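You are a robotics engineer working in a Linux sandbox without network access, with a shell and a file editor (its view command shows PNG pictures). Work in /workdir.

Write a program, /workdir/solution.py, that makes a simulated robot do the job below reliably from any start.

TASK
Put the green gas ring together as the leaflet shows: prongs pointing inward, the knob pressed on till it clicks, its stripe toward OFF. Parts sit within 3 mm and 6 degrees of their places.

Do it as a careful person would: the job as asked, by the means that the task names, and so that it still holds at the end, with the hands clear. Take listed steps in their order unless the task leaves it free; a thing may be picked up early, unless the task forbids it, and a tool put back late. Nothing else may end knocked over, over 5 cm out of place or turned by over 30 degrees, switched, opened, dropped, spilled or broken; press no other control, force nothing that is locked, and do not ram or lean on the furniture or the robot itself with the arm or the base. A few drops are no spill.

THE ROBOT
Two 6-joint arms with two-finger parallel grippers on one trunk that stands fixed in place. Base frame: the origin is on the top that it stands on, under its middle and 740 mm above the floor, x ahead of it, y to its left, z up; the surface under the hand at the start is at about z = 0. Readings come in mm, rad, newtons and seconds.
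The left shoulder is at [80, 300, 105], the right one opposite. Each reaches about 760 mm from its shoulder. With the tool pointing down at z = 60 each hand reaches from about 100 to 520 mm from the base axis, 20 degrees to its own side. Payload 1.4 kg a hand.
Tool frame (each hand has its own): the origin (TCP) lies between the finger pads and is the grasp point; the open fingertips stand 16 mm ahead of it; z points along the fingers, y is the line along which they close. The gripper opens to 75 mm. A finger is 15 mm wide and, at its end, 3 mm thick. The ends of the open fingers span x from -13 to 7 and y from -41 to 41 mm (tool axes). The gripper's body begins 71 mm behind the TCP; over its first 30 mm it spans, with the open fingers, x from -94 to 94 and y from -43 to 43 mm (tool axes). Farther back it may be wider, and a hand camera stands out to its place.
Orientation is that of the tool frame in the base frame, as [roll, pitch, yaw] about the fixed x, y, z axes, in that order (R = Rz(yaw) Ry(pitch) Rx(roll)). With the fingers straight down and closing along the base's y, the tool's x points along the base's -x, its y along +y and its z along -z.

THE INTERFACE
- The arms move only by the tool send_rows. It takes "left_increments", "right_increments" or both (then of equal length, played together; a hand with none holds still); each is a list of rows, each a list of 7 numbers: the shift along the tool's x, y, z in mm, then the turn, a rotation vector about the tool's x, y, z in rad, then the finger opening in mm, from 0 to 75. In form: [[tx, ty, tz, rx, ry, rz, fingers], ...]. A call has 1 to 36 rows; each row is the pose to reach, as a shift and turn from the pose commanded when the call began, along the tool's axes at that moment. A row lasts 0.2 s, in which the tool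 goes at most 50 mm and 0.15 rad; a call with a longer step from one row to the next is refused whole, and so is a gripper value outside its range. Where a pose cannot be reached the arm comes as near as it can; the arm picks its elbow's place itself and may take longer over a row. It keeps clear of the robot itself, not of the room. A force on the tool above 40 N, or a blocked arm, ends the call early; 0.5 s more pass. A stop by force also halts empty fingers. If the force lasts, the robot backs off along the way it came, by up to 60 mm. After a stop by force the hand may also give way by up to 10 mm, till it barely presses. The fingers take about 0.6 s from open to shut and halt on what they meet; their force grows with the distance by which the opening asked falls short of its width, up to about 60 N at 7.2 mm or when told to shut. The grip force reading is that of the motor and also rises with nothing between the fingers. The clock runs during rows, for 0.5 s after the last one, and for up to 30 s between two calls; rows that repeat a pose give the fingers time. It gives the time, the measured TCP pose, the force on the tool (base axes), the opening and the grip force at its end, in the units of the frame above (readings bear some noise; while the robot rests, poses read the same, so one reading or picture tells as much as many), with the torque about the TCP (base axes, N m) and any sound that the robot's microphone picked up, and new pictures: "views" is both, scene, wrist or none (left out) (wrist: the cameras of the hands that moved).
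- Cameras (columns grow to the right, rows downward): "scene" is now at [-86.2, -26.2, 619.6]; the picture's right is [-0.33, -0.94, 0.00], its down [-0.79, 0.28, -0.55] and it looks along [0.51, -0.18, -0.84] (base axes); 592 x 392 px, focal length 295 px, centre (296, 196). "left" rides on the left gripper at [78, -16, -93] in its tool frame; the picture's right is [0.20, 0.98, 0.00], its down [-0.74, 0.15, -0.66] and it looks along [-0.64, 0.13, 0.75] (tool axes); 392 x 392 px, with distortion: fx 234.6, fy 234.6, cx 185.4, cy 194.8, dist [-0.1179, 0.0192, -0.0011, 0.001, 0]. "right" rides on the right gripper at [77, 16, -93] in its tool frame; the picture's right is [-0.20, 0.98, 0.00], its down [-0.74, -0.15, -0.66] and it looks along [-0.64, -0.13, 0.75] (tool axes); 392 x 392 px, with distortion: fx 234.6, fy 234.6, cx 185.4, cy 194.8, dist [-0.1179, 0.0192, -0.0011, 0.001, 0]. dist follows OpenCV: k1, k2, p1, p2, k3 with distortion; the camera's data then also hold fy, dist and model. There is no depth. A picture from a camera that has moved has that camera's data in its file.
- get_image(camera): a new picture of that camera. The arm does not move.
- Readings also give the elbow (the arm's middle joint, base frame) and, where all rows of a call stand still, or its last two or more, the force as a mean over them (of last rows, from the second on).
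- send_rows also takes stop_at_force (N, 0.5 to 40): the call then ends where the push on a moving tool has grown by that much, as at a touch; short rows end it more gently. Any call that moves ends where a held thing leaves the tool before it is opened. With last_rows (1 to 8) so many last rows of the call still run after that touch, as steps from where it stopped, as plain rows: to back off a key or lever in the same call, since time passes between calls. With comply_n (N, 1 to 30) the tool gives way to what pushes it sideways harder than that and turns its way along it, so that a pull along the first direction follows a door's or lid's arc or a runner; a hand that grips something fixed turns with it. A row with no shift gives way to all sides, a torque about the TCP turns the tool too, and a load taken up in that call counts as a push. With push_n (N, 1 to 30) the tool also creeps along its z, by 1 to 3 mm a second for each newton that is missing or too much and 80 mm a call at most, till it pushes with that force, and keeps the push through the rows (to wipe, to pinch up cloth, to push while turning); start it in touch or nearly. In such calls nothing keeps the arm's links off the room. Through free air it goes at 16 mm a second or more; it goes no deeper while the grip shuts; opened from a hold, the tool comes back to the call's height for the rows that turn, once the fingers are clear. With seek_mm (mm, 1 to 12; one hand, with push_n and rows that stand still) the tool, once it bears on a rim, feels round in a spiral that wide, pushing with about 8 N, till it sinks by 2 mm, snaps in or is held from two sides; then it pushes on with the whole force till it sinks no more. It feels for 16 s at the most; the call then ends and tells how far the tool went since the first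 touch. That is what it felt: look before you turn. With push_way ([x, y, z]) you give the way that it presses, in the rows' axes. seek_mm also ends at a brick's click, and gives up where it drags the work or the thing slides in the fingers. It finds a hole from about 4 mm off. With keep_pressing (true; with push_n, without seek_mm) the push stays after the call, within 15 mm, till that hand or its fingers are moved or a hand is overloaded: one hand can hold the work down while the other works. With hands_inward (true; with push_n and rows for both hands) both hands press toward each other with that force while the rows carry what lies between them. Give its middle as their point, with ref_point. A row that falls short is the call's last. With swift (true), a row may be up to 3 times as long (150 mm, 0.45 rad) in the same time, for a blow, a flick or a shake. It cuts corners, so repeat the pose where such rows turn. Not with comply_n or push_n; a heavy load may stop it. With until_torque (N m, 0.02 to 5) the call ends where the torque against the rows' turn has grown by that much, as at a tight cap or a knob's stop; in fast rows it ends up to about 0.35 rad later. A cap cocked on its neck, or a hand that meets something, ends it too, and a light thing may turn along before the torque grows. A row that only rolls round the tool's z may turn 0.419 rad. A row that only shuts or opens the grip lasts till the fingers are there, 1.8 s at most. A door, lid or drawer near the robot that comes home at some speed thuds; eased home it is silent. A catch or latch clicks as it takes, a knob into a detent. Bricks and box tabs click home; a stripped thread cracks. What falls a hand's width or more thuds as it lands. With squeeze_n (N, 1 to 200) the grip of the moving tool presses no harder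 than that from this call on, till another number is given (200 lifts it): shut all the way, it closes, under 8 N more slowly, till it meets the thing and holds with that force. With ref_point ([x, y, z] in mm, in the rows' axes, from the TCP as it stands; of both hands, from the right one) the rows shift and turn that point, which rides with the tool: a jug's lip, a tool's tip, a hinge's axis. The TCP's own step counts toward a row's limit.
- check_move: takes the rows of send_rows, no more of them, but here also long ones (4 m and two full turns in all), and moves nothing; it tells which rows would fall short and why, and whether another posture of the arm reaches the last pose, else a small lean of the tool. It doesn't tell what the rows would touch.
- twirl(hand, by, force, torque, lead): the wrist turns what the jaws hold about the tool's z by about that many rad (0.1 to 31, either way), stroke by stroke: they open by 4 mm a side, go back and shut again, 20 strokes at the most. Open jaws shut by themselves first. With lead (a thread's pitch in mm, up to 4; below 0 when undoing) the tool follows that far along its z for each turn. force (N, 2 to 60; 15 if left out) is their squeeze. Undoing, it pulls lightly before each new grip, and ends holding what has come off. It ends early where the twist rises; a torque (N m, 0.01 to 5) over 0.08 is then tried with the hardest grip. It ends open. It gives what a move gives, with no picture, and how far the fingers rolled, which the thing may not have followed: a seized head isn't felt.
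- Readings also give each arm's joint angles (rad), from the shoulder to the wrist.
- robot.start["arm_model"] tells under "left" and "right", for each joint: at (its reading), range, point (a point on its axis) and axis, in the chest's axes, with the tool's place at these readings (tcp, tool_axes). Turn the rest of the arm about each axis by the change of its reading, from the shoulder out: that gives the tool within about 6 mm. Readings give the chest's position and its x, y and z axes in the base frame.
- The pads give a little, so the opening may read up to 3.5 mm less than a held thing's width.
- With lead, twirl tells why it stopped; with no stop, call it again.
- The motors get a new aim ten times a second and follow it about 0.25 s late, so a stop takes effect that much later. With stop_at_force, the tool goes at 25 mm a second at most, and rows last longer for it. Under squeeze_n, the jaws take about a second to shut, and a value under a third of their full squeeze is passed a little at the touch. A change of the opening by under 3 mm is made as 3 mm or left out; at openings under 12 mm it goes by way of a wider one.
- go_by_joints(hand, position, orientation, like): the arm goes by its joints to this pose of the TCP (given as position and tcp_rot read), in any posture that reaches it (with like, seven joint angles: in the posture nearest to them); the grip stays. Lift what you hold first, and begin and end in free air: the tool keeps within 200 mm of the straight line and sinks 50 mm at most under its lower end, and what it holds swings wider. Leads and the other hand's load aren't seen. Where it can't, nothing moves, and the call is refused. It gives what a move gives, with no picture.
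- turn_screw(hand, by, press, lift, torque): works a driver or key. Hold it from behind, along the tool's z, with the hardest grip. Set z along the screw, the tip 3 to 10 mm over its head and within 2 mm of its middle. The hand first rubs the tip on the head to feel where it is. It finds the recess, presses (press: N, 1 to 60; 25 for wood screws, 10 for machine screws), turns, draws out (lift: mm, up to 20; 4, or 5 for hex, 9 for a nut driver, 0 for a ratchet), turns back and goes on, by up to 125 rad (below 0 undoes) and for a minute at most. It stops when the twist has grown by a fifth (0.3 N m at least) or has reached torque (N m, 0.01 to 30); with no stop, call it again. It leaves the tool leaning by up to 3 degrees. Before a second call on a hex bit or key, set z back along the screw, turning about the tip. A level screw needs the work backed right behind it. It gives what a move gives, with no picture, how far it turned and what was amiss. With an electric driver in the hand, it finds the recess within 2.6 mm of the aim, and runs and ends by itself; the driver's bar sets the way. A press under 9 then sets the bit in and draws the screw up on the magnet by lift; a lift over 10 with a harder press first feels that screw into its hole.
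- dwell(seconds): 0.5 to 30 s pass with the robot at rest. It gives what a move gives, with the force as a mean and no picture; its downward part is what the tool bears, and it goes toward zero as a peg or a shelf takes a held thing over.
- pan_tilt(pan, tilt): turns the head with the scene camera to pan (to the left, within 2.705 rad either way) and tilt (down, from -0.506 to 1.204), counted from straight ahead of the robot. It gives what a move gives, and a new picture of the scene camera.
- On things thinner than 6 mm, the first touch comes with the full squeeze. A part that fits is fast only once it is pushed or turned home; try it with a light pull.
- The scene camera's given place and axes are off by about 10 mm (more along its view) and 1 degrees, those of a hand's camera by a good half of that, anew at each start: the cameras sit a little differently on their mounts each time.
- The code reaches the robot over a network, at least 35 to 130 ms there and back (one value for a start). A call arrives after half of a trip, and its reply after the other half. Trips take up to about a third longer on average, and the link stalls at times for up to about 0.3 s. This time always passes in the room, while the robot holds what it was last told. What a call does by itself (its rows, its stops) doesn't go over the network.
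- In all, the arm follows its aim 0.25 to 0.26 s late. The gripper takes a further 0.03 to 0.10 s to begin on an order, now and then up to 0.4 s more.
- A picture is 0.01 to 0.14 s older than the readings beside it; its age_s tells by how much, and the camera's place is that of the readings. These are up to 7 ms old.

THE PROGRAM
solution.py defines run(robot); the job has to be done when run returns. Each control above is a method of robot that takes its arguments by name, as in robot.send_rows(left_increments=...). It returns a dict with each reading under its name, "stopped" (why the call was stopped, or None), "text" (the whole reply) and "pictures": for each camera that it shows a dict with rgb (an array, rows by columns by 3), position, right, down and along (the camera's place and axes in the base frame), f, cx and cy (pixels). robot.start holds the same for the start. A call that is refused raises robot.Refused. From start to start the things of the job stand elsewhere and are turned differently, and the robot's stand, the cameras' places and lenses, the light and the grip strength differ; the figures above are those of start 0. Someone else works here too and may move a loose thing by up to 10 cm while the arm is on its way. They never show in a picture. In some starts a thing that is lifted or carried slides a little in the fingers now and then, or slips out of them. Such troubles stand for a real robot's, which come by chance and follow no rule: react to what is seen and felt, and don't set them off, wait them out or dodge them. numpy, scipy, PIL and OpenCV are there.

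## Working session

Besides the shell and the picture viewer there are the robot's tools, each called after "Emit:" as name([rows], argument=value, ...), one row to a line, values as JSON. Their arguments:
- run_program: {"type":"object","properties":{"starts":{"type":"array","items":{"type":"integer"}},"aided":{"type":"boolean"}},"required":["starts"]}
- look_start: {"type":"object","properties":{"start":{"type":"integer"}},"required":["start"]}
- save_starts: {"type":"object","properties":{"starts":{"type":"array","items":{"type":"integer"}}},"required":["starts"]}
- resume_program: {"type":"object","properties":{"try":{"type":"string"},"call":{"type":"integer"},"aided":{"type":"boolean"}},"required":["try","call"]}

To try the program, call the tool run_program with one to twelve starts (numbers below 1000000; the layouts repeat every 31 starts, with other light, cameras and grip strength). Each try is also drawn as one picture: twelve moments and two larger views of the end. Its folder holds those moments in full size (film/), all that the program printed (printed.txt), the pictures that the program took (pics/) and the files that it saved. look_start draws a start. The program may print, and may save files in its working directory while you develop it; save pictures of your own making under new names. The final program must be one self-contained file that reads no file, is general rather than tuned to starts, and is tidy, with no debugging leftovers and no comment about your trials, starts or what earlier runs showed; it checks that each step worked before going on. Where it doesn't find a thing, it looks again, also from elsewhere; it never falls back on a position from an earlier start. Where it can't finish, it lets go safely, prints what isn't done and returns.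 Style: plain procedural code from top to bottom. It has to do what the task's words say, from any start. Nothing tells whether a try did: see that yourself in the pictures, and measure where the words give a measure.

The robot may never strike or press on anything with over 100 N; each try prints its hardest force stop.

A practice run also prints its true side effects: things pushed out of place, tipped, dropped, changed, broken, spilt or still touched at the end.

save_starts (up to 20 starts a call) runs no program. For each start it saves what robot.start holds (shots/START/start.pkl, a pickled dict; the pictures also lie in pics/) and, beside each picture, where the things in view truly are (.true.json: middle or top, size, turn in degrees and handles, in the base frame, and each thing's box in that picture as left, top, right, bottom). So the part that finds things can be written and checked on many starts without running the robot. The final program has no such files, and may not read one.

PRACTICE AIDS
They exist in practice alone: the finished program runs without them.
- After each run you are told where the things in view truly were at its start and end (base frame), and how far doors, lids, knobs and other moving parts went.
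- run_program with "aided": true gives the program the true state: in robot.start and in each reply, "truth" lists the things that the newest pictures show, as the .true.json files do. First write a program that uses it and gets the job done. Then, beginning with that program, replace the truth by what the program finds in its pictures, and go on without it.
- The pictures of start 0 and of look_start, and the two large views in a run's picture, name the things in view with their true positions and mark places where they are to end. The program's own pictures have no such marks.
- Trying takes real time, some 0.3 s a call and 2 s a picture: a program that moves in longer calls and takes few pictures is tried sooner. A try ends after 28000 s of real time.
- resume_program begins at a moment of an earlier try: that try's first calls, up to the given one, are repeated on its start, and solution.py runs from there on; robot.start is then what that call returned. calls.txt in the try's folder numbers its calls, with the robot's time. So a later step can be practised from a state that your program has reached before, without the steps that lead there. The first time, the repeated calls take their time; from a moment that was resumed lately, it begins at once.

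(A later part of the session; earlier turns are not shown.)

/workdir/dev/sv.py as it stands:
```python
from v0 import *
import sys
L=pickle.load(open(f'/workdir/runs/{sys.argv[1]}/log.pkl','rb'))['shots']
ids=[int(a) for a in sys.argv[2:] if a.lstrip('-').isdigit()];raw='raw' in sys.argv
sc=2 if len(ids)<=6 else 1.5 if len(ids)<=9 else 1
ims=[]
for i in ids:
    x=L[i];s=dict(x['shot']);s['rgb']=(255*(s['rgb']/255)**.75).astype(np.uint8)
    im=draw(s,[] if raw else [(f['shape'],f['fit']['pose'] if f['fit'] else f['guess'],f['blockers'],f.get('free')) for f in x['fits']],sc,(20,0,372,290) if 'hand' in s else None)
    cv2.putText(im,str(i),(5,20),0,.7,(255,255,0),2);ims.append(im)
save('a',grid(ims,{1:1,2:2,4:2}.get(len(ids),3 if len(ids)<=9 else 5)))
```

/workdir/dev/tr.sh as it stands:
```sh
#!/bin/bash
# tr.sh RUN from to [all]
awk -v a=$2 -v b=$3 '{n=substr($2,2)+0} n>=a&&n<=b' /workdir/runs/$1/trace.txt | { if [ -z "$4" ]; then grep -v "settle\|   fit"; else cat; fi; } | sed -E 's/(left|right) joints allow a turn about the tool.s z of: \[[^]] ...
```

```bash
cd /workdir; W=150 dev/tr.sh 025_start57 76 190 | cut -c1-150 | grep -v "prong [-0-9.]* [-0-9.]* [-0-9.]* [TF].*XX" | head -170
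```

```text
599 #76 placed prong 0 0.42 159 [ 0.02 -1.85 -0.21 -0.07  0.34 -9.6 ]
608 #77 LEG prong 0 right 7.68 16 6 stove [ 62. -62.]
624 #79 grip prong 0 [-0.5   1.24  0.08 -0.79 -0.23  0.46]
628 #80    prong -0.45 0.09 0.01 True 29.32
633 #81    prong -0.45 0.06 0.03 True 56.11
633 #81 align prong 0 [ 5.06  7.5  56.11  0.21 -0.3  -1.15]
637 #82    prong -0.42 0.12 -0.01 True 28.11
637 #82 align prong 0 [ 2.45 -0.63 28.11  0.79 -0.63  0.47]
653 #83    prong -0.41 0.11 -0.00 True 19.09
653 #83 align prong 0 [ 1.41  0.16 19.09  0.03 -0.    0.06]
670 #84    prong -0.39 0.11 -0.01 True 19.36
670 #84 align prong 0 [ 0.26  0.4  19.36  0.09  0.14 -0.07]
688 #84 press  went: [-0.2, 0.0, -0.9] [-5.2, -3.8, 7.8]
692 #84 press [1.9, 1.6, 15.5]
692 #85    prong -0.39 -0.07 0.12 True 14.92
692 #85 after prong 0 [-5.68  0.06 14.93 -1.59  6.91 -0.46]
694 #86    prong -0.38 0.13 0.00 True 15.68
694 #86 align prong 0 [-2.42  1.13 15.66 -1.29  6.22 -0.43]
702 #87    prong -0.44 0.11 0.03 True 20.64
702 #87 align prong 0 [ 0.27 -0.98 20.64 -0.09 -0.02  0.27]
715 #88    prong -0.46 0.08 0.05 True 18.39
715 #88 align prong 0 [-0.1  -0.1  18.39  0.03  0.08  0.03]
733 #88 press  went: [1.0, -0.8, -0.7] [1.3, 1.3, 12.3]
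737 #88 press [1.5, 0.5, 14.5]
738 #89    prong -0.43 -0.14 0.15 True 14.64
738 #89 after prong 0 [-7.85 -0.38 14.66 -2.24  6.13  0.2 ]
739 #90    prong -0.47 0.00 0.09 True 17.25
739 #90 align prong 0 [-4.96  0.56 17.25 -1.95  5.54  0.29]
755 #91    prong -0.51 0.07 0.07 True 18.79
755 #91 align prong 0 [ 1.64 -2.15 18.79  0.11 -0.11  0.03]
760 #92    prong -0.52 0.23 -0.00 True 18.68
760 #92 align prong 0 [ 0.43 -0.06 18.68  0.03 -0.16  0.11]
778 #92 press  went: [-0.4, 0.0, -0.9] [2.0, -0.8, 10.0]
782 #92 press [1.2, -1.2, 15.0]
783 #93    prong -0.45 -0.08 0.12 True 14.99
783 #93 after prong 0 [-6.25  0.04 14.99 -1.25  6.93 -0.77]
784 #94    prong -0.49 0.01 0.09 True 17.67
784 #94 align prong 0 [-4.18  0.52 17.67 -1.14  6.6  -0.59]
789 #95    prong -0.54 0.10 0.07 True 19.53
789 #95 align prong 0 [ 0.55 -1.33 19.53 -0.27 -0.22  0.16]
797 #96    prong -0.58 0.15 0.06 True 19.89
797 #96 align prong 0 [ 0.23  0.57 19.89  0.05  0.06 -0.04]
816 #96 press  went: [0.3, -1.7, 0.0] [0.7, 2.9, 11.7]
820 #96 press [2.6, 1.4, 14.6]
821 #97    prong -0.52 -0.17 0.14 True 1.69
821 #97 after prong 0 [ 0.67  0.51  1.69 -2.82  1.97  0.47]
825 #98 placed prong 0 0.63 165 [0.68 0.11 1.28 0.18 0.46 0.05]
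831 #99 LEG prong 1 right 7.25 16 6 stove [-62. -62.]
844 #101 SETBACK lost sight of the rack
846 #101 FIND rack
849 #102   spot rack rack 0.57
849 #102 FOUND rack [ 503. -332.] 29
857 #103 LEG prong 1 right 7.17 23 6 stove [-62. -62.]
874 #106 grip prong 1 [ 0.06  0.09 -0.51 -0.18  0.68  0.28]
876 #106 SETBACK lost sight of the prong 1
882 #107 placed prong 1 0.21 88 [-0.08 -0.98  0.01 -0.24 -0.09 -0.41]
884 #108 placed prong 1 0.14 106 [-1.81 -1.24 -3.74  3.14 -6.31  0.82]
886 #109 placed prong 1 0.73 155 [ 0.6  -0.82 -0.38 -6.99 -0.22  0.17]
886 #109 placed prong 1 0.72 156 [ 0.6  -0.81 -0.39 -6.98 -0.25  0.18]
888 #110 placed prong 1 0.74 147 [ 0.91 -0.26 -0.7  -6.27 -0.38  0.02]
892 #111 placed prong 1 0.71 96 [-0.06 -0.84 -0.03 -6.69  0.69 -0.03]
892 #111 SETBACK the prong 1 does not sit right
898 #112 LEG prong 1 right 6.62 8 6 stove [-62. -62.]
911 #114 grip prong 1 [-0.61  0.52 -0.9   0.27 -0.52 -0.05]
916 #115    prong -0.21 -0.49 0.32 True 29.10
919 #116    prong -0.20 -0.55 0.34 True 51.21
919 #116 align prong 1 [-2.91 -4.42 51.22  0.06  0.4  -1.01]
924 #117    prong -0.19 -0.60 0.37 True 30.20
924 #117 align prong 1 [ 0.32  0.79 30.2   0.17 -0.04  0.16]
940 #118    prong -0.20 -0.61 0.37 True 18.64
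940 #118 align prong 1 [-0.36 -0.36 18.65 -0.1   0.11 -0.23]
959 #118 press  went: [0.2, 0.3, 0.0] [-7.6, -1.6, 9.9]
963 #118 press [2.8, 1.6, 13.6]
964 #119    prong -0.41 -1.18 0.65 True -0.11
964 #119 after prong 1 [-0.33 -0.36 -0.1  -1.27  0.2  -1.01]
968 #120 placed prong 1 0.41 160 [-0.2  -2.25 -0.04 -0.79 -0.17 -9.19]
978 #121 LEG prong 1 right 6.89 8 6 stove [62. 62.]
995 #123 grip prong 1 [ 0.51  0.73  0.76 -1.01  0.03  0.35]
999 #124    prong -1.20 -0.01 -0.10 True 29.00
1007 #125    prong -1.42 0.01 -0.05 True 52.53
1007 #125 align prong 1 [ 4.43 -0.46 52.53  3.05  2.   -0.98]
1012 #126    prong -1.54 0.06 -0.04 True 27.96
1012 #126 align prong 1 [ 0.13 -0.97 27.96 -0.15 -0.08  0.35]
1028 #127    prong -1.59 0.05 -0.02 True 18.93
1028 #127 align prong 1 [ 0.57 -0.67 18.93 -0.09 -0.08  0.01]
1040 #128    prong -1.61 0.05 -0.02 True 17.86
1040 #128 align prong 1 [-0.18  0.05 17.86  0.03  0.01  0.04]
1060 #128 press  went: [-0.1, 0.2, -0.1] [-6.5, -5.7, 9.0]
1064 #128 press [2.4, 3.0, 15.1]
1064 #129    prong -1.50 -0.30 0.12 True 1.76
1064 #129 after prong 1 [ 0.98 -0.6   1.77  1.82  1.14 -1.02]
1069 #130 placed prong 1 0.39 91 [-0.03 -0.17 -0.56  0.69 -0.63 -9.02]
1075 #131 LEG prong 2 right 7.44 29 6 stove [-62. -62.]
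1088 #133 grip prong 2 [ 0.88  1.53  1.28 -0.43  0.62 -0.14]
1093 #134    prong -0.57 -0.03 0.07 True 18.97
1096 #135    prong -0.61 0.00 0.03 False 51.63
1096 #135 align prong 2 [-5.47 -5.69 51.63  0.14  0.43 -6.06]
1101 #136    prong -0.60 -0.03 0.05 True 29.60
1101 #136 align prong 2 [-0.79  0.96 29.61  0.2   0.23 -0.42]
1105 #137    prong -0.32 -0.15 0.15 False 17.85
1105 #137 align prong 2 [-0.09  0.08 17.85  0.12  0.1  -0.19]
1123 #137 press  went: [1.0, -0.8, -14.0] | stopped in row 3 (right hand): it sank and bears again, or is held from two sides;  [-0.1, 0.3, -1.0]
1127 #137 press [3.2, -1.5, 15.1]
1128 #138    prong -0.34 -1.50 1.05 True -0.21
1128 #138 after prong 2 [-0.66 -0.7  -0.22 -0.94 -0.43 -3.46]
1132 #139 placed prong 2 0.51 110 [-0.    0.33  0.05  0.15 -0.14  1.24]
1138 #140 LEG prong 3 right 6.82 29 6 stove [-62.  62.]
1150 #142 grip prong 3 [-0.63 -1.22  0.05  0.25 -0.05 -0.44]
1154 #143    prong -1.78 -0.04 0.05 True 30.97
1160 #144    prong -1.86 -0.08 0.07 False 52.07
1160 #144 align prong 3 [-3.56 -3.71 52.07 -0.87  1.72 -4.82]
1168 #145    prong -1.96 -0.13 0.09 True 29.85
1168 #145 align prong 3 [-1.91 -0.98 29.85 -0.23  0.36 -0.4 ]
1180 #146    prong -1.81 -0.40 0.27 True 18.11
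1180 #146 align prong 3 [ 0.41 -0.54 18.12 -0.04  0.12 -0.4 ]
1198 #146 press  went: [0.0, 0.0, -0.2] [-8.3, -3.7, 12.5]
1203 #146 press [-4.4, -0.6, 15.6]
1203 #147    prong -1.84 -1.40 0.97 True 13.76
1203 #147 after prong 3 [ 0.37 -0.78 13.73  1.31 -1.23 -0.29]
1205 #148    prong -1.95 -1.02 0.68 True 16.50
1205 #148 align prong 3 [-1.21 -2.55 16.48  1.04 -1.27 -0.26]
1210 #149    prong -1.78 -0.94 0.90 True 17.74
1210 #149 align prong 3 [-0.53  0.86 17.75  0.18  0.34 -0.05]
1218 #150    prong -1.61 -0.97 0.86 False 18.71
1218 #150 align prong 3 [ 0.35 -0.6  18.72 -0.14 -0.23 -0.08]
1236 #150 press  went: [0.1, -0.5, -0.1] [-3.9, -1.8, 12.5]
1240 #150 press [-3.6, -1.4, 14.6]
1241 #151    prong -1.82 -1.87 1.45 False 13.69
1241 #151 after prong 3 [ 0.4  -0.64 13.63  1.69 -1.56 -0.02]
1243 #152    prong -1.82 -1.94 1.52 False 15.83
1243 #152 align prong 3 [-2.03 -2.72 15.78  1.26 -0.98 -0.09]
1247 #153    prong -1.90 -1.52 1.21 True 19.18
1247 #153 align prong 3 [ 0.28  0.55 19.18  0.06 -0.15  0.02]
1266 #153 press  went: [0.5, 0.4, -0.2] [-5.3, 0.2, 14.3]
1270 #153 press [-1.1, 0.3, 9.3]
1270 #154    prong -2.00 0.57 -0.04 True 2.98
1270 #154 after prong 3 [ 18.2   14.61   3.04   6.92 -11.41  -1.17]
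1273 #155    prong -2.04 -0.78 0.74 False 14.92
1273 #155 align prong 3 [13.35 11.76 14.75  6.15 -9.88 -1.09]
1278 #156    prong -1.79 -0.96 1.25 True 30.00
1278 #156 align prong 3 [-0.23  1.19 30.02  0.13  0.48  0.16]
1282 #157    prong -1.80 -1.06 1.27 True 18.55
1282 #157 align prong 3 [-0.86  0.27 18.56 -0.12  0.05 -0.02]
1286 #158    prong -1.81 -1.18 1.36 True 18.59
1286 #158 align prong 3 [ 0.09  0.33 18.6   0.11  0.1   0.02]
1301 #158 press  went: [-1.4, 8.9, -13.5] | stopped in row 3 (right hand): it sank and bears again, or is held from two sides;  [0.6, -1.0, 0.3]
1305 #158 press [-3.5, 0.0, 13.1]
1306 #159    prong -2.04 0.28 0.21 True 2.71
1306 #159 after prong 3 [ 21.21  24.29   2.71   6.47 -11.66  -0.87]
1308 #159 SETBACK the prong 3 does not go into its place
1315 #160    prong -2.21 -0.94 0.87 True 54.60
1315 #160 align prong 3 [-3.49  1.47 54.63 -0.22  1.35 -0.41]
1320 #161    prong -2.26 -1.08 0.92 True 25.93
1320 #161 align prong 3 [-1.99 -1.13 25.95 -0.13  0.61 -0.26]
1328 #162    prong -2.29 -1.56 1.27 True 17.36
1328 #162 align prong 3 [-0.92 -0.24 17.35 -0.13  0.43 -0.01]
1344 #163    prong -2.18 -1.25 1.13 False 18.24
1344 #163 align prong 3 [ 1.25 -1.02 18.17 -0.19 -0.37  0.08]
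1360 #164    prong -2.43 -1.70 1.20 True 13.56
1360 #164 align prong 3 [ 1.05 -1.11 13.15 -0.73 -0.92  0.13]
1377 #165    prong -2.44 -0.84 0.69 True 2.26
1377 #165 align prong 3 [ 2.46 -1.64  0.77 -4.64 -5.59 -3.97]
1395 #166 SETBACK lost sight of the rack
1397 #166 FIND rack
1397 #166   spot rack 
1397 #166   spot rack 
1448 #174   spot rack 
1486 #175   spot rack 
1499 #175   spot rack 
1499 #175   spot rack 
```

```bash
cd /workdir/runs; ls | wc -l; for d in */; do if [ -f $d/trace.txt ]; then n=$(grep -c " LEG " $d/trace.txt); s=$(grep -E "SETBACK.*(left the tool|left the fingers)" $d/trace.txt | wc -l); e=$(awk '/ LEG /{l=$4} /SETBACK.*(left the tool|left the fingers)/{printf "%s%s(%s) ", l,$2,substr($0,match($0,/row [0-9]+/),6)}' $d/trace.txt); [ $n -gt 0 ] && echo -n "${d%/}:$n $e| "; fi; done; echo; head -5 025_start65/calls.txt | cut -c1-200; grep -c . 025_start65/calls.txt; W=220 ../dev/tr.sh 025_start65 36 48
```

```text
65
011_start13:3 | 012_start13:5 | 013_start13:7 | 016_start13:5 | 016_start19:5 | 017_start13:5 | 017_start19:9 | 018_start0:10 | 018_start13:11 | 018_start18:2 | 018_start3:1 | 021_start17:7 | 021_start18:9 | 021_start26:7 | 021_start3:6 | 022_start32:8 | 022_start34:6 | 022_start47:6 prong#478(row 9 ) | 022_start48:9 | 022_start49:12 | 022_start57:33 | 023_start32:5 | 023_start34:7 | 023_start47:5 | 023_start48:2 | 024_start32:3 | 024_start34:4 | 024_start48:4 | 025_start32:11 | 025_start34:10 dish#29(row 5 ) | 025_start47:13 | 025_start48:11 | 025_start57:12 | 025_start65:3 head#39(row 5 ) head#45(row 5 ) | 025_start70:11 | 025_start79:9 | 
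1 0.8 s go_by_joints
2 1.0 s check_move
3 4.0 s send_rows
4 4.8 s go_by_joints
5 5.1 s check_move
909
264 #36 LEG head left 6.42 8 54 stove [0. 0.]
284 #38 grip head [ 1.56  0.85 -0.47 -0.46 -0.03  0.24]
289 #39    held head 0.65 0.65
291 #39 STOP stopped in row 5 (left hand): the held thing left the tool;   stopped in row 5 (left hand): the held thing left the tool; 
292 #39 SETBACK the left arm was stopped: stopped in row 5 (left hand): the held thing left the tool; 
297 #39 FIND head
299 #40   spot head head 0.83 ring 0.75 knob 0.34
299 #40 FOUND head [267. 305.] 0
306 #41 LEG head left 6.35 0 54 stove [0. 0.]
319 #44 grip head [-0.18 -0.13 -0.78 -0.2   0.13 -0.1 ]
324 #45    held head 0.67 0.67
326 #45 STOP stopped in row 5 (left hand): the held thing left the tool;   stopped in row 5 (left hand): the held thing left the tool; 
327 #45 SETBACK the left arm was stopped: stopped in row 5 (left hand): the held thing left the tool; 
331 #45 FIND head
337 #46   spot head head 0.32
343 #47   spot head 
353 #48   spot head ring 0.81
```

```bash
cd /workdir/dev; export OMP_NUM_THREADS=1 OPENBLAS_NUM_THREADS=1; python3 sv.py 025_start65 38 39 40 44 45 46
```

```text
(no output)
```

View /workdir/v/a.png

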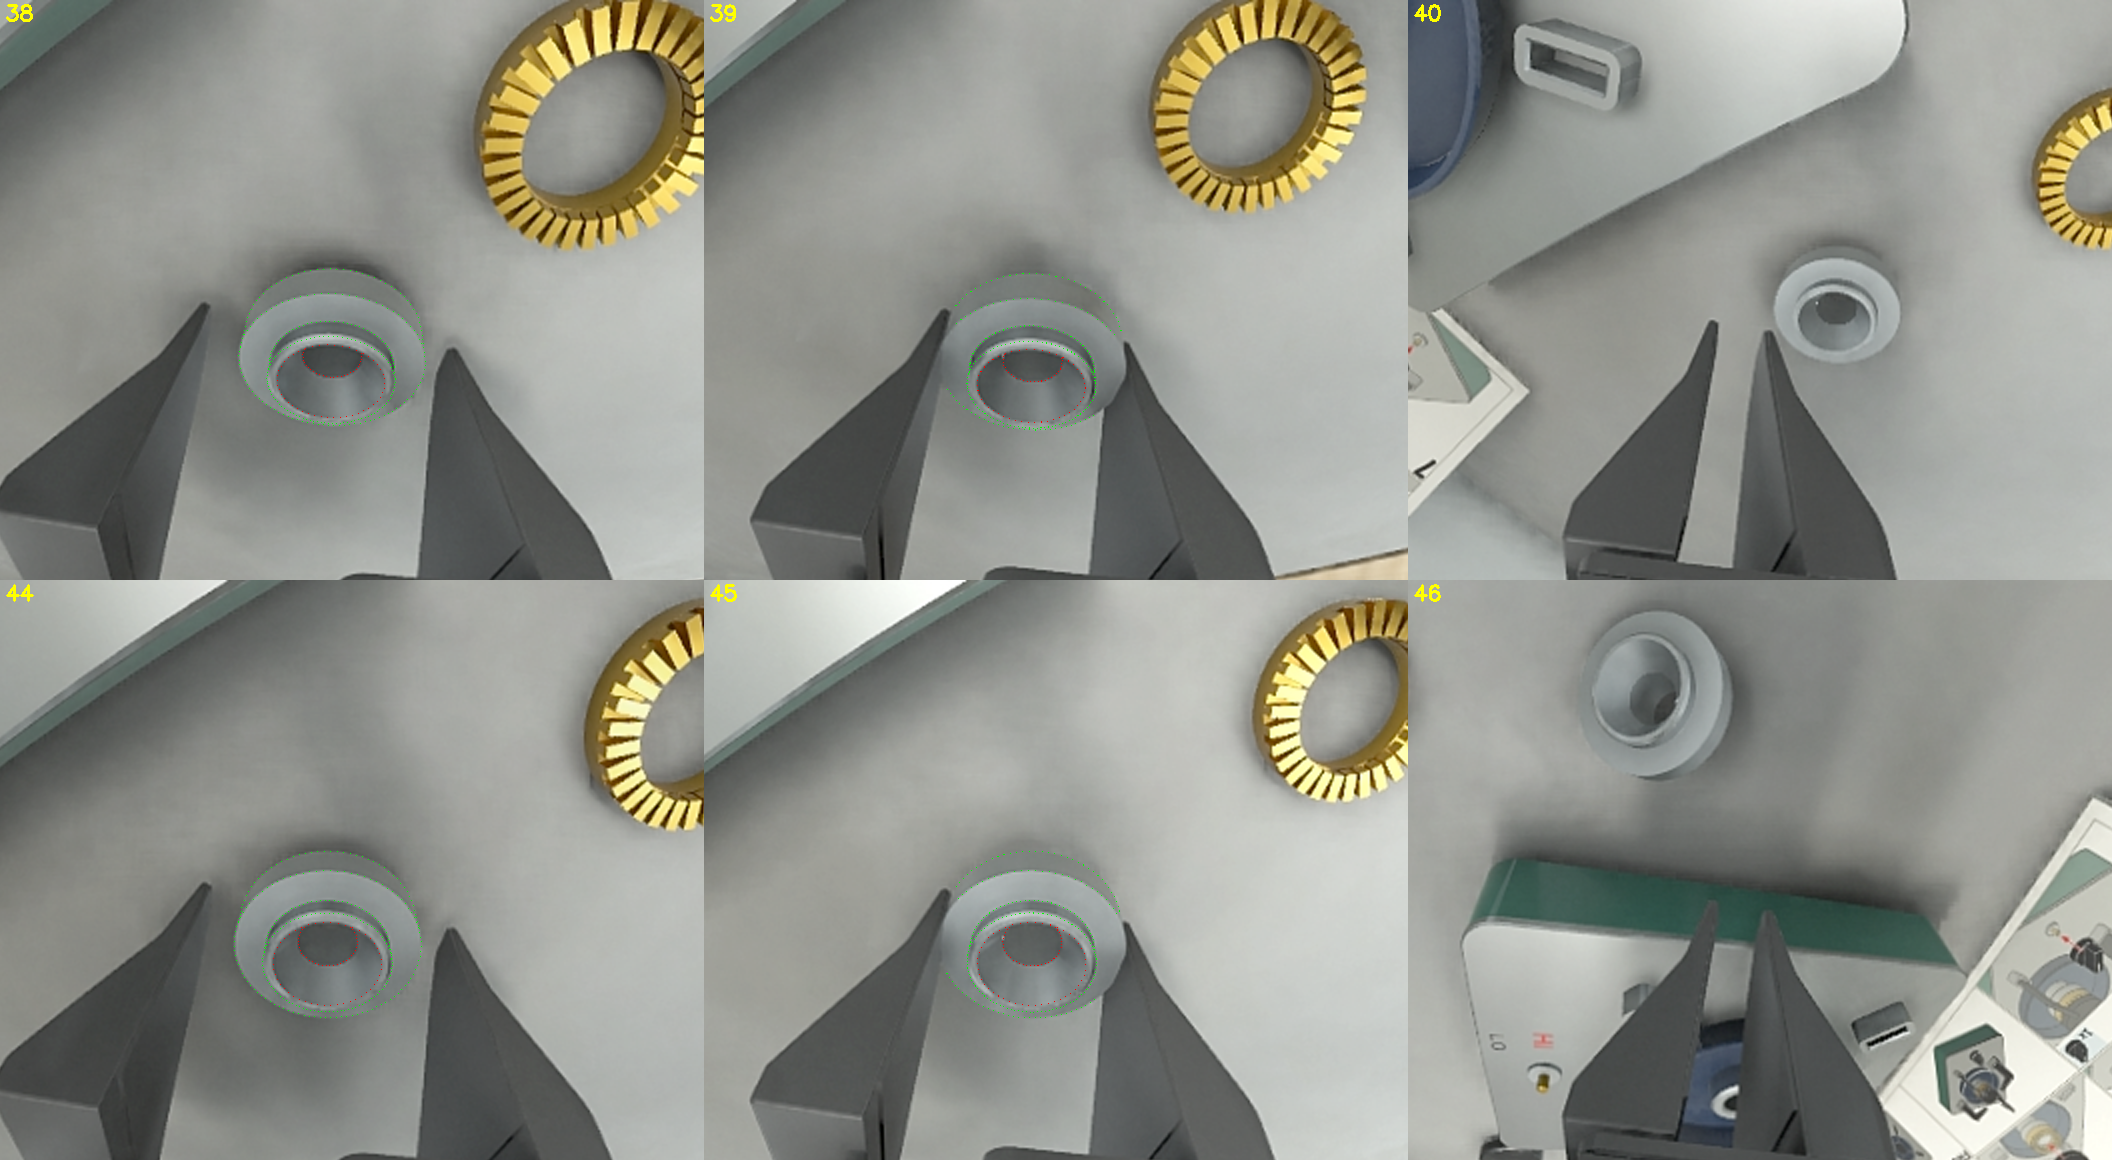

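```bash
cd /workdir; W=230 dev/tr.sh 025_start70 143 150 all | uniq -f2 | head -50;  W=150 dev/tr.sh 025_start34 52 69 | head -70; cd dev; export OMP_NUM_THREADS=1 OPENBLAS_NUM_THREADS=1; python3 sv.py 025_start70 146 147 148 149
```

```text
1182 #143    fit 14925 0.49 0.48 717 [-0.18  1.08  1.44  0.16  0.05  0.07]
1182 #143    fit 351 0.39 0.39 105 [-0.   -0.11  0.   -0.1   0.   -0.07]
1182 #143    prong 0.33 -1.36 0.82 True -0.07
1182 #143 after prong 1 [ 1.64  0.27 -0.15  1.07 -3.14 -0.08]
1186 #144    fit 15276 0.45 0.44 984 [-0.74  0.92  0.59  0.15  0.14 -0.07]
1186 #144    fit 351 0.34 0.34 169 [0.3  0.15 0.1  0.1  0.31 0.24]
1186 #144 placed prong 1 0.34 169 [0.3  0.15 0.1  0.1  0.31 0.24]
1197 #144   no reach left [1.43, 0.79, 0.87, 1.01, 1.79, 0.47] 47 left hand would fall short: row 35, 36 (row 35: the arm would meet the other arm; short by 19.0 mm and 0.017 rad; no clear posture reaches the last pose from here; 
1197 #144   no reach left [1.43, 0.79, 0.87, 1.01, 1.79, 0.47] 47 left hand would fall short: row 34, 35, 36 (row 34: the arm would meet the other arm; short by 5.0 mm and 0.0 rad; no clear posture reaches the last pose from here;
1197 #144   no reach left [1.43, 0.79, 0.87, 1.01, 1.79, 0.47] 34 left hand would fall short: row 32, 33, 34 (row 32: the arm would meet the other arm; short by 15.0 mm and 0.017 rad; no clear posture reaches the last pose from he
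1209 #145    fit 1506 0.57 0.56 159 [-0.59 -0.45  2.27  0.05 -0.28 -0.21]
1209 #145 LEG knob left 7.57 34 10.40 stove [-112.    0.]
1214 #145      settle [ 0.29 -0.06 -0.59] [-0.1  -0.13 -0.43  0.05 -0.27  0.09] 0.20
1214 #146    fit 1506 0.50 0.48 169 [ 1.6   0.55  3.12  0.08 -0.41 -0.9 ]
1218 #146      settle [-0.22  0.33  2.63] [-0.13 -0.21 -0.62  0.34 -0.34  0.27] 0.20
1222 #146      settle [ 0.77 -0.57  1.54] [-0.15 -0.2  -0.77  0.41 -0.26  0.31] 0.20
1226 #146      settle [-0.21  0.42  0.75] [-0.15 -0.26 -0.77  0.48 -0.31  0.23] 0.20
1226 #147    fit 1506 0.51 0.49 171 [ 0.62  0.02  3.    0.1  -0.38  0.13]
1231 #148    fit 1506 0.68 0.63 139 [-2.05 -0.68  4.8  -0.12 -0.56 -1.29]
1231 #148 grip knob [ 3.41  0.54 -3.59  0.53  0.88  1.41]
1233 #148 SETBACK lost sight of the knob
1237 #148 FIND knob
1255 #149   spot knob knob 0.70
1255 #149 FOUND knob [ 106. -177.] 85
1265 #149   no reach left [1.48, 0.81, 0.83, 1.31, 1.76, 0.88] 42 left hand would fall short: row 36 (row 36: the arm would meet the other arm; short by 34.0 mm and 0.052 rad; no clear posture reaches the last pose from here; it d
1265 #149   no reach left [1.48, 0.81, 0.83, 1.31, 1.76, 0.88] 43 left hand would fall short: row 36 (row 36: the arm would meet the other arm; short by 34.0 mm and 0.052 rad; no clear posture reaches the last pose from here; it d
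1265 #149   no reach left [1.48, 0.81, 0.83, 1.31, 1.76, 0.88] 45 left hand would fall short: row 35, 36 (row 35: the arm would meet the other arm; short by 5.0 mm and 0.0 rad; no clear posture reaches the last pose from here; it 
1268 #149   no reach left [1.48, 0.87, 0.72, 1.44, 1.81, 1.24] 42 left hand would fall short: row 35, 36 (row 35: the arm would meet the other arm; short by 7.0 mm and 0.0 rad; no clear posture reaches the last pose from here; it 
1268 #149   no reach left [1.48, 0.87, 0.72, 1.44, 1.81, 1.24] 43 left hand would fall short: row 35, 36 (row 35: the arm would meet the other arm; short by 7.0 mm and 0.0 rad; no clear posture reaches the last pose from here; it 
1268 #149   no reach left [1.48, 0.87, 0.72, 1.44, 1.81, 1.24] 45 left hand would fall short: row 35, 36 (row 35: the arm would meet the other arm; short by 9.0 mm and 0.017 rad; no clear posture reaches the last pose from here; i
1271 #149   no reach left [1.43, 0.82, 0.82, 1.41, 1.69, 1.55] 43 left hand would fall short: row 34, 35, 36 (row 34: the arm would meet the other arm; short by 37.0 mm and 0.017 rad; no clear posture reaches the last pose from he
1271 #149   no reach left [1.43, 0.82, 0.82, 1.41, 1.69, 1.55] 43 left hand would fall short: row 32, 33, 34, 35, 36 (row 32: the arm would meet the other arm; short by 6.0 mm and 0.0 rad; no clear posture reaches the last pose fr
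1271 #149   no reach left [1.43, 0.82, 0.82, 1.41, 1.69, 1.55] 41 left hand would fall short: row 36 (row 36: the arm would meet the other arm; short by 4.0 mm and 0.0 rad; no clear posture reaches the last pose from here; it does
1273 #149   no reach left [1.43, 0.84, 0.78, 1.38, 1.68, 1.2] 42 left hand would fall short: row 36 (row 36: the arm would meet the other arm; short by 6.0 mm and 0.0 rad; no clear posture reaches the last pose from here; it does 
1273 #149   no reach left [1.43, 0.84, 0.78, 1.38, 1.68, 1.2] 43 left hand would fall short: row 34, 35, 36 (row 34: the arm would meet the other arm; short by 17.0 mm and 0.017 rad; no clear posture reaches the last pose from her
1273 #149   no reach left [1.43, 0.84, 0.78, 1.38, 1.68, 1.2] 44 left hand would fall short: row 34, 35, 36 (row 34: the arm would meet the other arm; short by 16.0 mm and 0.017 rad; no clear posture reaches the last pose from her
1275 #149   no reach left [1.48, 0.77, 0.91, 1.21, 1.69, 0.53] 42 left hand would fall short: row 36 (row 36: the arm would meet the other arm; short by 30.0 mm and 0.052 rad; no clear posture reaches the last pose from here; it d
1275 #149   no reach left [1.48, 0.77, 0.91, 1.21, 1.69, 0.53] 43 left hand would fall short: row 36 (row 36: the arm would meet the other arm; short by 30.0 mm and 0.052 rad; no clear posture reaches the last pose from here; it d
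1275 #149   no reach left [1.48, 0.77, 0.91, 1.21, 1.69, 0.53] 45 left hand would fall short: row 36 (row 36: the arm would meet the other arm; short by 31.0 mm and 0.052 rad; no clear posture reaches the last pose from here; it d
1279 #149   no reach left [1.48, 0.82, 0.81, 1.43, 1.83, 1.6] 42 left hand would fall short: row 35, 36 (row 35: the arm would meet the other arm; short by 5.0 mm and 0.0 rad; no clear posture reaches the last pose from here; it d
1279 #149   no reach left [1.48, 0.82, 0.81, 1.43, 1.83, 1.6] 43 left hand would fall short: row 35, 36 (row 35: the arm would meet the other arm; short by 5.0 mm and 0.0 rad; no clear posture reaches the last pose from here; it d
1279 #149   no reach left [1.48, 0.82, 0.81, 1.43, 1.83, 1.6] 44 left hand would fall short: row 35, 36 (row 35: the arm would meet the other arm; short by 5.0 mm and 0.0 rad; no clear posture reaches the last pose from here; it d
1282 #149   no reach left [1.44, 0.86, 0.74, 1.35, 1.65, 0.85] 44 left hand would fall short: row 34, 35, 36 (row 34: the arm would meet the other arm; short by 22.0 mm and 0.035 rad; no clear posture reaches the last pose from he
1282 #149   no reach left [1.44, 0.86, 0.74, 1.35, 1.65, 0.85] 42 left hand would fall short: row 36 (row 36: the arm would meet the other arm; short by 12.0 mm and 0.017 rad; no clear posture reaches the last pose from here; it d
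1284 #149   no reach left [1.52, 0.69, 1.04, 1.14, 1.87, 0.9] 42 left hand would fall short: row 35, 36 (row 35: the arm would meet the other arm; short by 10.0 mm and 0.017 rad; no clear posture reaches the last pose from here; i
1284 #149   no reach left [1.52, 0.69, 1.04, 1.14, 1.87, 0.9] 43 left hand would fall short: row 35, 36 (row 35: the arm would meet the other arm; short by 10.0 mm and 0.017 rad; no clear posture reaches the last pose from here; i
1284 #149   no reach left [1.52, 0.69, 1.04, 1.14, 1.87, 0.9] 45 left hand would fall short: row 35, 36 (row 35: the arm would meet the other arm; short by 11.0 mm and 0.017 rad; no clear posture reaches the last pose from here; i
1286 #149   no reach left [1.5, 0.62, 1.16, 0.99, 1.76, 0.53] 42 left hand would fall short: row 36 (row 36: the arm would meet the other arm; short by 20.0 mm and 0.035 rad; no clear posture reaches the last pose from here; it do
1286 #149   no reach left [1.5, 0.62, 1.16, 0.99, 1.76, 0.53] 43 left hand would fall short: row 36 (row 36: the arm would meet the other arm; short by 20.0 mm and 0.035 rad; no clear posture reaches the last pose from here; it do
1286 #149   no reach left [1.5, 0.62, 1.16, 0.99, 1.76, 0.53] 45 left hand would fall short: row 36 (row 36: the arm would meet the other arm; short by 20.0 mm and 0.035 rad; no clear posture reaches the last pose from here; it do
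372 #52 grip ring [ 1.06 -0.67  0.15 -0.31  0.59 -0.16]
376 #53    held ring 0.71 0.71
381 #54    held ring 0.69 0.71
381 #54 align ring [ 0.36  9.19 42.47  1.46 -0.73  0.23]
386 #55    held ring 0.70 0.69
386 #55 align ring [ 0.66  1.49 19.66  0.79 -0.08  0.31]
402 #56    held ring 0.71 0.72
402 #56 align ring [-0.5  -0.13 10.05  0.15 -0.24 -0.18]
421 #56 press  went: [2.7, 1.2, -0.1] [-6.8, 1.8, 7.2]
422 #57    held ring 0.56 0.57
422 #57 after ring [ 2.04 -2.94  2.63 -3.36  4.34 -2.47]
424 #58    held ring 0.54 0.55
424 #58 align ring [ 1.08 -1.6   7.12 -2.72  4.46 -2.39]
428 #59    held ring 0.52 0.53
428 #59 align ring [-0.11  0.38 10.09  0.2  -0.17  0.08]
447 #59 press  went: [2.2, 3.2, -1.1] [-6.2, 5.1, 9.4]
448 #60    held ring 0.53 0.54
448 #60 after ring [ 1.47 -3.06  2.87 -4.72  5.53 -1.33]
450 #61    held ring 0.56 0.57
450 #61 align ring [ 1.65 -2.06  6.72 -4.07  5.41 -1.22]
458 #62    held ring 0.53 0.55
458 #62 align ring [-1.52 -0.38 11.21  0.11  0.02 -0.13]
467 #63    held ring 0.54 0.55
467 #63 align ring [-0.36 -0.52 11.05 -0.3  -0.14 -0.14]
486 #63 press  went: [0.0, 3.4, -1.9] [-4.0, -0.5, 7.3]
486 #64    held ring 0.45 0.46
486 #64 after ring [-0.29 -2.39  2.92 -7.16  4.24 -0.21]
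488 #65    held ring 0.43 0.44
488 #65 align ring [-0.48 -0.59  6.21 -6.37  4.15 -0.11]
497 #66    held ring 0.49 0.53
497 #66 SLID ring [-0.34 -0.48  1.4   0.04 -0.27  0.06]
497 #66 align ring [-1.97 -0.96 11.5   0.28 -0.35 -0.22]
501 #67    held ring 0.54 0.55
501 #67 align ring [-0.47 -0.18 11.53  0.36 -0.64  0.04]
520 #67 press  went: [4.8, 5.7, -0.9] [-11.4, -2.0, 9.3]
520 #68    held ring 0.57 0.57
520 #68 after ring [ 2.37 -2.16  5.87 -5.13  9.3  -2.95]
522 #68 SETBACK the ring does not go into its place
528 #69    held ring 0.22 0.51
528 #69 SLID ring [-0.23 -0.33 -2.7  -1.02  0.55 -0.  ]
528 #69 align ring [ 2.42  1.19 44.98 -0.52 -0.37  0.3 ]
```

View /workdir/v/a.png

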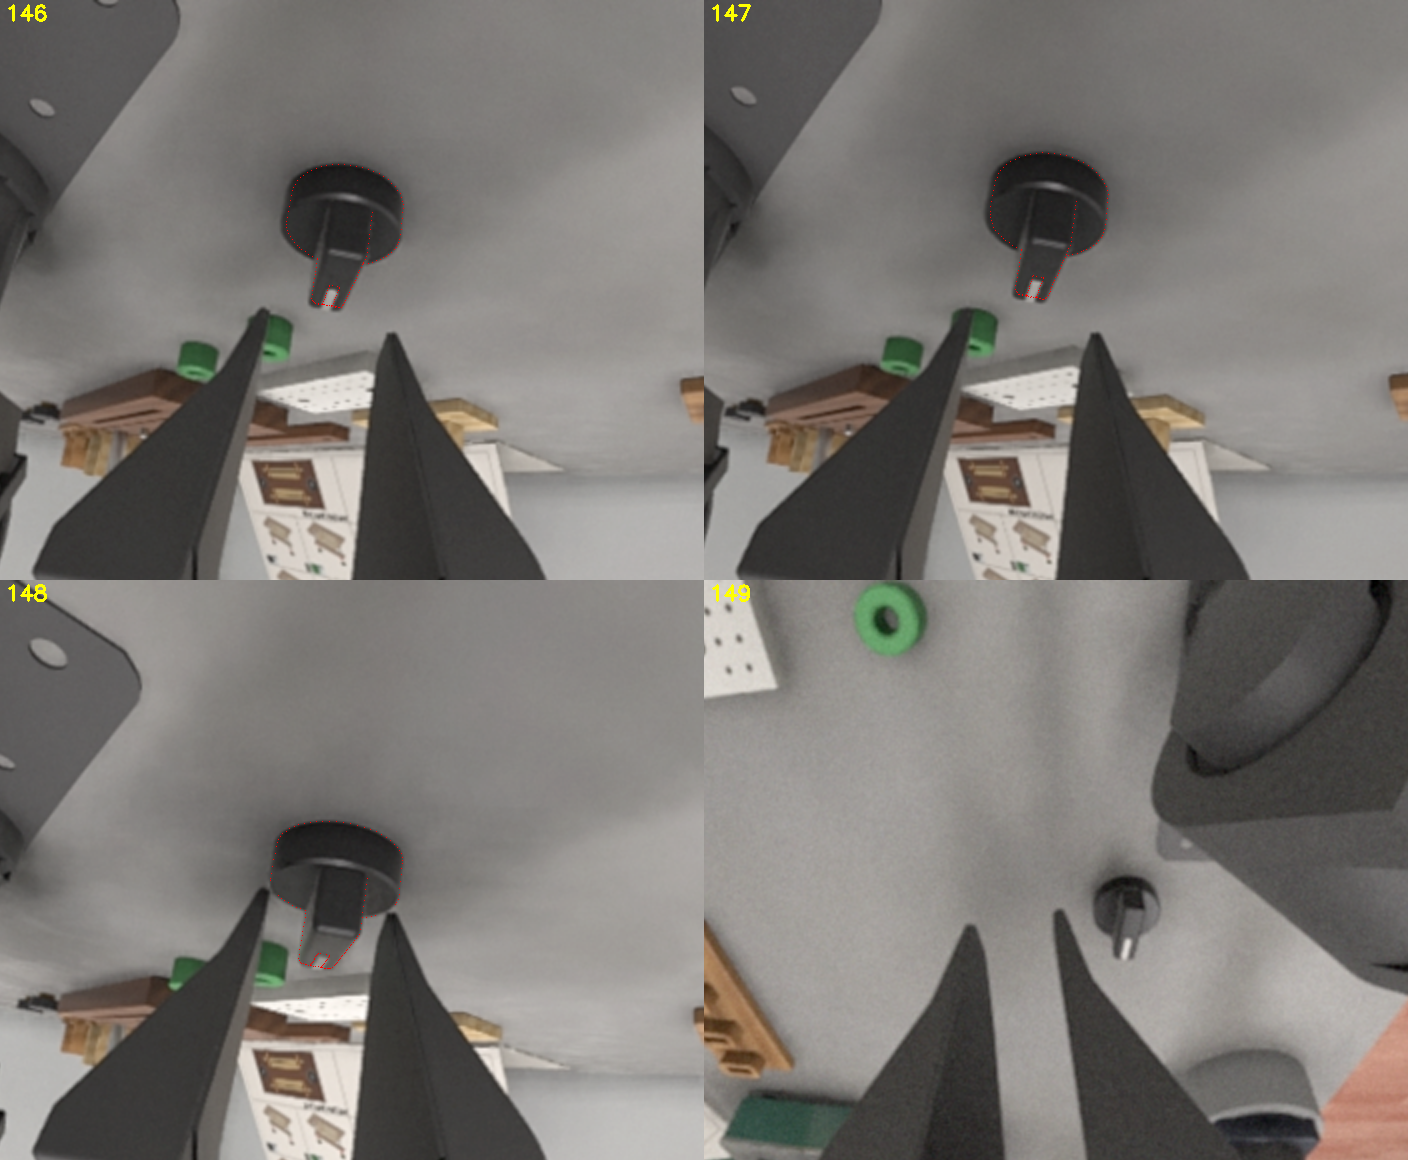

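```bash
cd /workdir; W=170 dev/tr.sh 025_start48 169 172 all | grep -v "   fit" | head -34; echo; W=170 dev/tr.sh 025_start79 107 129 all | grep -v "   fit" | grep -v "prong [-0-9.]* [-0-9.]* [-0-9.]* [TF].*XX" | tail -62 | head -52; echo;  W=170 dev/tr.sh 025_start57 163 166 all | grep -v "   fit" | head -24
```

```text
1301 #169    prong -2.23 0.15 -0.02 False 30.70
1301 #169 align prong 2 [ 0.29  0.56 30.69  0.21 -0.26  0.56]
1306 #169      settle [-0.23  0.21  1.  ] [ 0.04 -0.   -0.33 -0.47  0.31  0.13] 0.65
1306 #170    prong 20.75 -1.30 0.95 False 6.56
1306 #170 align prong 2 [-0.94 -0.33  7.21 -0.11  0.86  0.25]
1310 #170      settle [1.61 1.45 6.23] [ 0.15 -0.13 -0.27 -0.51  0.38  0.11] 0.64
1314 #170      settle [0.99 2.27 6.47] [ 0.12 -0.15 -0.34 -0.51  0.15 -0.05] 0.64
1318 #170      settle [1.52 0.34 5.51] [ 0.08 -0.11 -0.34 -0.43  0.21  0.03] 0.64
1322 #170      settle [2.88 1.59 7.2 ] [-0.05 -0.18 -0.39 -0.52  0.2   0.06] 0.64
1322 #171    prong 1.89 0.28 0.29 True 27.16
1322 #171 align prong 2 [-2.34 -1.85 27.41 -1.2  -0.12  1.84]
1327 #171      settle [-2.3   1.34 11.63] [-0.21  0.21  0.37 -0.44 -0.46  0.06] 0.59
1331 #171      settle [-4.54  1.73 12.37] [ 0.08  0.64  0.96  0.   -0.88  0.31] 0.57
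1335 #171      settle [-5.24  0.92 12.52] [ 0.14  0.99  1.2   0.6  -1.2   0.55] 0.56
1339 #171      settle [-5.4   0.28 12.91] [ 0.1   1.19  1.2   1.2  -1.2   0.64] 0.56
1339 #172    prong 1.84 0.24 0.09 False 8.16
1339 #172 align prong 2 [ 7.07 -1.72  9.04 -2.98 -2.65  6.79]
1340 #172 STOP None right hand out of reach, approached as far as the arm can: row 3 (row 3: the arm would meet the robot's body; short by 14.0 mm and 0.07 rad) | right j
1341 #172      settle [-22.69  -0.92  21.36] [-1.2  1.2  1.2 -1.2 -1.2 -1.2] 0.34
1343 #172 STOP None right hand out of reach, approached as far as the arm can: row 4 (row 4: the arm would meet the robot's body; short by 7.0 mm and 0.035 rad) | right j
1344 #172      settle [-33.11  -5.95  24.53] [-1.2  1.2  1.2 -1.2 -1.2 -1.2] 0.34
1345 #172 STOP None right hand out of reach, approached as far as the arm can: row 4 (row 4: the arm would meet the robot's body; short by 4.0 mm and 0.017 rad) | right j
1346 #172      settle [-39.93 -11.36  27.93] [-1.03  1.2   1.2  -0.34 -1.2  -1.2 ] 0.34
1347 #172 STOP None right hand out of reach, approached as far as the arm can: row 4 (row 4: the arm would meet the robot's body; short by 5.0 mm and 0.017 rad) | right j
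1348 #172      settle [-41.46 -12.3   29.1 ] [-0.8   1.2   1.2   1.01 -1.2  -0.9 ] 0.34

1001 #117 press [-10.2, -2.6, 14.6]
1002 #118    prong 1.34 -2.42 1.55 True -0.36
1002 #118 after prong 2 [ 6.68 -0.08 -0.48  0.77 -2.61  0.73]
1005 #119    prong 1.40 -1.76 1.14 True 12.83
1005 #119 align prong 2 [ 5.14 -2.07 12.76 -0.1  -2.13  0.59]
1010 #119      settle [0.24 1.61 0.92] [-0.03 -0.24 -0.38 -0.7   0.3   0.04] 0.74
1010 #120    prong 1.48 -1.05 0.66 True 29.31
1010 #120 align prong 2 [ 0.08 -0.84 29.31 -0.33 -0.47  0.06]
1014 #120      settle [-0.15 -1.06 -2.62] [-0.06 -0.24 -0.12 -0.87  0.33  0.06] 0.70
1018 #120      settle [ 0.32 -0.53  0.98] [-0.08 -0.18 -0.27 -0.71  0.38  0.07] 0.70
1022 #120      settle [-0.25 -1.39  0.18] [-0.1  -0.18 -0.33 -0.53  0.44  0.05] 0.70
1026 #120      settle [-0.46 -0.34 -0.91] [-0.02 -0.17 -0.25 -0.53  0.52  0.09] 0.70
1026 #121    prong 1.53 -0.67 0.42 True 19.46
1026 #121 align prong 2 [ 1.21 -0.17 19.46  0.25 -0.23 -0.22]
1031 #121      settle [0.2  0.9  0.13] [-0.02 -0.2  -0.21 -0.68  0.43 -0.05] 0.70
1035 #121      settle [-0.48  1.09  0.02] [-0.03 -0.24 -0.21 -0.69  0.3   0.07] 0.70
1039 #121      settle [-0.39 -0.2  -0.87] [-0.04 -0.24 -0.14 -0.72  0.25  0.02] 0.70
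1039 #122    prong 1.56 0.06 -0.05 False 19.10
1039 #122 align prong 2 [ 0.9   0.4  19.1   0.07 -0.55 -0.1 ]
1044 #122      settle [0.54 0.06 0.97] [-0.09 -0.27 -0.2  -0.72  0.23 -0.03] 0.71
1048 #122      settle [-0.29 -0.42  0.17] [-0.08 -0.18 -0.33 -0.52  0.28  0.07] 0.71
1048 #123    prong 1.40 0.22 -0.14 False 18.70
1048 #123 align prong 2 [ 0.48  0.81 18.7   0.2  -0.23  0.15]
1053 #123      settle [-0.15 -0.61 -0.6 ] [-0.09 -0.18 -0.28 -0.54  0.26 -0.05] 0.71
1057 #123      settle [ 0.01 -0.8  -0.29] [-0.13 -0.22 -0.23 -0.52  0.28 -0.01] 0.71
1061 #123      settle [-0.08  0.06  0.54] [-0.03 -0.26 -0.23 -0.5   0.41  0.01] 0.71
1061 #124    prong 1.47 0.22 -0.13 False 17.85
1061 #124 align prong 2 [ 0.54 -0.58 17.84  0.07  0.14  0.07]
1066 #124      settle [0.1  1.11 1.01] [-0.01 -0.26 -0.32 -0.48  0.37  0.11] 0.71
1070 #124      settle [0.15 0.36 0.32] [ 0.03 -0.25 -0.34 -0.52  0.4   0.04] 0.72
1070 #125    prong 15.06 0.28 0.01 False 4.50
1070 #125 align prong 2 [-0.2   0.07  4.52  0.04  0.27 -0.22]
1074 #125      settle [-0.42  0.41 -0.3 ] [-0.03 -0.16 -0.42 -0.42  0.27  0.15] 0.76
1078 #125      settle [ 0.3  -1.39 -0.44] [-0.04 -0.15 -0.37 -0.43  0.36  0.02] 0.77
1083 #125      settle [0.25 0.63 0.13] [-0.07 -0.16 -0.36 -0.51  0.29  0.03] 0.77
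1087 #125      settle [0.64 0.32 0.95] [-0.07 -0.25 -0.34 -0.63  0.3  -0.11] 0.77
1087 #126    prong 1.34 0.35 -0.17 False 31.32
1087 #126 align prong 2 [-0.59 -0.02 31.32 -0.   -0.14 -0.33]
1091 #126      settle [ 0.11 -0.82 -0.75] [-0.13 -0.21 -0.3  -0.61  0.3  -0.04] 0.71
1096 #126      settle [ 0.49 -0.06  1.28] [-0.09 -0.29 -0.32 -0.64  0.37 -0.1 ] 0.71
1100 #126      settle [-0.12 -0.97 -0.44] [-0.1  -0.29 -0.29 -0.59  0.41 -0.06] 0.71
1104 #126      settle [-0.14 -0.47 -0.66] [-0.14 -0.23 -0.29 -0.53  0.39  0.04] 0.71
1108 #126 press  went: [1.4, -0.1, -12.1] | stopped in row 3 (right hand): it sank and bears again, or is held from two sides;  [-0.3, -0.3, 1.8]
1113 #126 press [-10.3, -1.6, 14.6]
1114 #127    prong 1.20 -1.14 0.76 True -0.42
1114 #127 after prong 2 [ 8.43 -0.23 -0.42  0.8  -4.08 -0.29]
1116 #128    prong 1.22 -1.71 1.08 True 12.26
1116 #128 align prong 2 [ 6.92 -2.07 12.53  0.02 -3.27 -0.28]
1121 #128      settle [ -8.14   6.87 -13.79] [-0.07 -0.24 -0.33 -0.38  0.38  0.07] 0.47
1126 #128      settle [ -7.     7.62 -12.67] [ 0.01 -0.19 -0.41 -0.4   0.51  0.06] 0.47
1130 #128      settle [ -7.33   6.86 -14.05] [-0.01 -0.19 -0.39 -0.39  0.53  0.14] 0.46
1134 #128      settle [ -7.37   5.43 -14.96] [-0.12 -0.21 -0.32 -0.41  0.45 -0.06] 0.46

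1344 #163    prong -2.18 -1.25 1.13 False 18.24
1344 #163 align prong 3 [ 1.25 -1.02 18.17 -0.19 -0.37  0.08]
1348 #163      settle [-3.67  0.7   4.35] [-0.   -0.43 -0.03 -0.54 -0.08  0.02] 0.23
1352 #163      settle [-2.54  0.42  5.74] [ 0.01 -0.24 -0.2  -0.49  0.03 -0.05] 0.23
1356 #163      settle [-3.07  1.29  5.35] [ 0.04 -0.13 -0.17 -0.56  0.07 -0.07] 0.23
1360 #163      settle [-3.69  0.53  5.75] [ 0.03 -0.05 -0.18 -0.54  0.16 -0.09] 0.23
1360 #164    prong -2.43 -1.70 1.20 True 13.56
1360 #164 align prong 3 [ 1.05 -1.11 13.15 -0.73 -0.92  0.13]
1365 #164      settle [-19.62   4.    18.11] [ 0.02  0.63  0.15 -0.83  0.43 -0.54] 0.27
1369 #164      settle [-20.31   3.94  18.7 ] [ 0.01  1.2   0.55 -1.13  0.77 -0.78] 0.28
1373 #164      settle [-20.86   4.48  19.2 ] [ 0.02  1.2   0.99 -1.2   1.14 -0.9 ] 0.28
1377 #164      settle [-20.99   4.96  19.18] [ 0.03  1.2   1.11 -1.17  1.2  -1.03] 0.28
1377 #165    prong -2.44 -0.84 0.69 True 2.26
1377 #165 align prong 3 [ 2.46 -1.64  0.77 -4.64 -5.59 -3.97]
1383 #165      settle [-118.5     2.15   13.15] [-0.06  1.2   1.2   0.52  1.2  -1.2 ] 0.35
1387 #165      settle [-118.08    1.     12.89] [-0.15  1.2   1.2   1.2   1.2  -1.2 ] 0.35
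1391 #165      settle [-115.69   -2.84   13.13] [-0.27  1.2   1.2   1.2   1.2  -1.2 ] 0.35
1395 #165      settle [-133.09    6.27   11.7 ] [-0.66  1.2   1.2   1.2   1.2  -0.25] 0.35
1395 #166 SETBACK lost sight of the rack
1397 #166 FIND rack
1397 #166   spot rack 
1397 #166   spot rack 
```

```bash
cd /workdir/dev; export OMP_NUM_THREADS=1 OPENBLAS_NUM_THREADS=1; W=170 ./tr.sh 025_start57 99 107 all | head -40; python3 sv.py 025_start57 99 101 103 105 106 109
```

```text
831 #99    fit 2841 0.48 0.48 528 [-1.27 -2.45 -0.42 -0.15  0.03  0.19]
831 #99 LEG prong 1 right 7.25 16 6 stove [-62. -62.]
835 #99      settle [-1.14  1.32  0.9 ] [ 0.01 -0.49 -0.18 -0.04 -0.13 -0.06] 0.12
839 #99      settle [-0.19  0.   -0.49] [ 0.03 -0.42 -0.25  0.04 -0.08 -0.03] 0.12
839 #100    fit 2841 0.49 0.49 592 [ 0.66  0.33  0.38 -0.23 -0.05  0.12]
844 #101    fit 2841 0.45 0.45 619 [ 0.1  -0.75  1.11 -0.28 -0.08 -0.01]
844 #101 SETBACK lost sight of the rack
846 #101 FIND rack
849 #102   spot rack rack 0.57
849 #102 FOUND rack [ 503. -332.] 29
857 #103    fit 2841 0.55 0.55 568 [ 1.52  2.49  0.8  -0.17 -0.13 -0.08]
857 #103 LEG prong 1 right 7.17 23 6 stove [-62. -62.]
861 #103      settle [-0.73 -0.3  -1.38] [ 0.03 -0.37 -0.19  0.07 -0.03 -0.06] 0.27
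865 #103      settle [ 0.17 -0.42 -1.41] [-0.   -0.32 -0.11 -0.04 -0.02 -0.03] 0.27
865 #104    fit 2841 0.55 0.54 607 [-0.67 -1.85  0.46 -0.18 -0.05 -0.15]
869 #104      settle [ 0.09 -0.38 -0.8 ] [-0.01 -0.27 -0.11 -0.06  0.03  0.04] 0.27
869 #105    fit 2841 0.53 0.53 601 [ 0.38 -0.63  0.51 -0.24 -0.05 -0.01]
874 #106    fit 2841 0.51 0.51 615 [ 0.46 -0.39  0.2  -0.21 -0.01  0.02]
874 #106 grip prong 1 [ 0.06  0.09 -0.51 -0.18  0.68  0.28]
876 #106 SETBACK lost sight of the prong 1
882 #107    fit 2490 0.70 0.69 459 [ 1.02  0.01  0.89 -0.27 -0.13  0.26]
882 #107    fit 351 0.21 0.21 88 [-0.08 -0.98  0.01 -0.24 -0.09 -0.41]
882 #107 placed prong 1 0.21 88 [-0.08 -0.98  0.01 -0.24 -0.09 -0.41]
```

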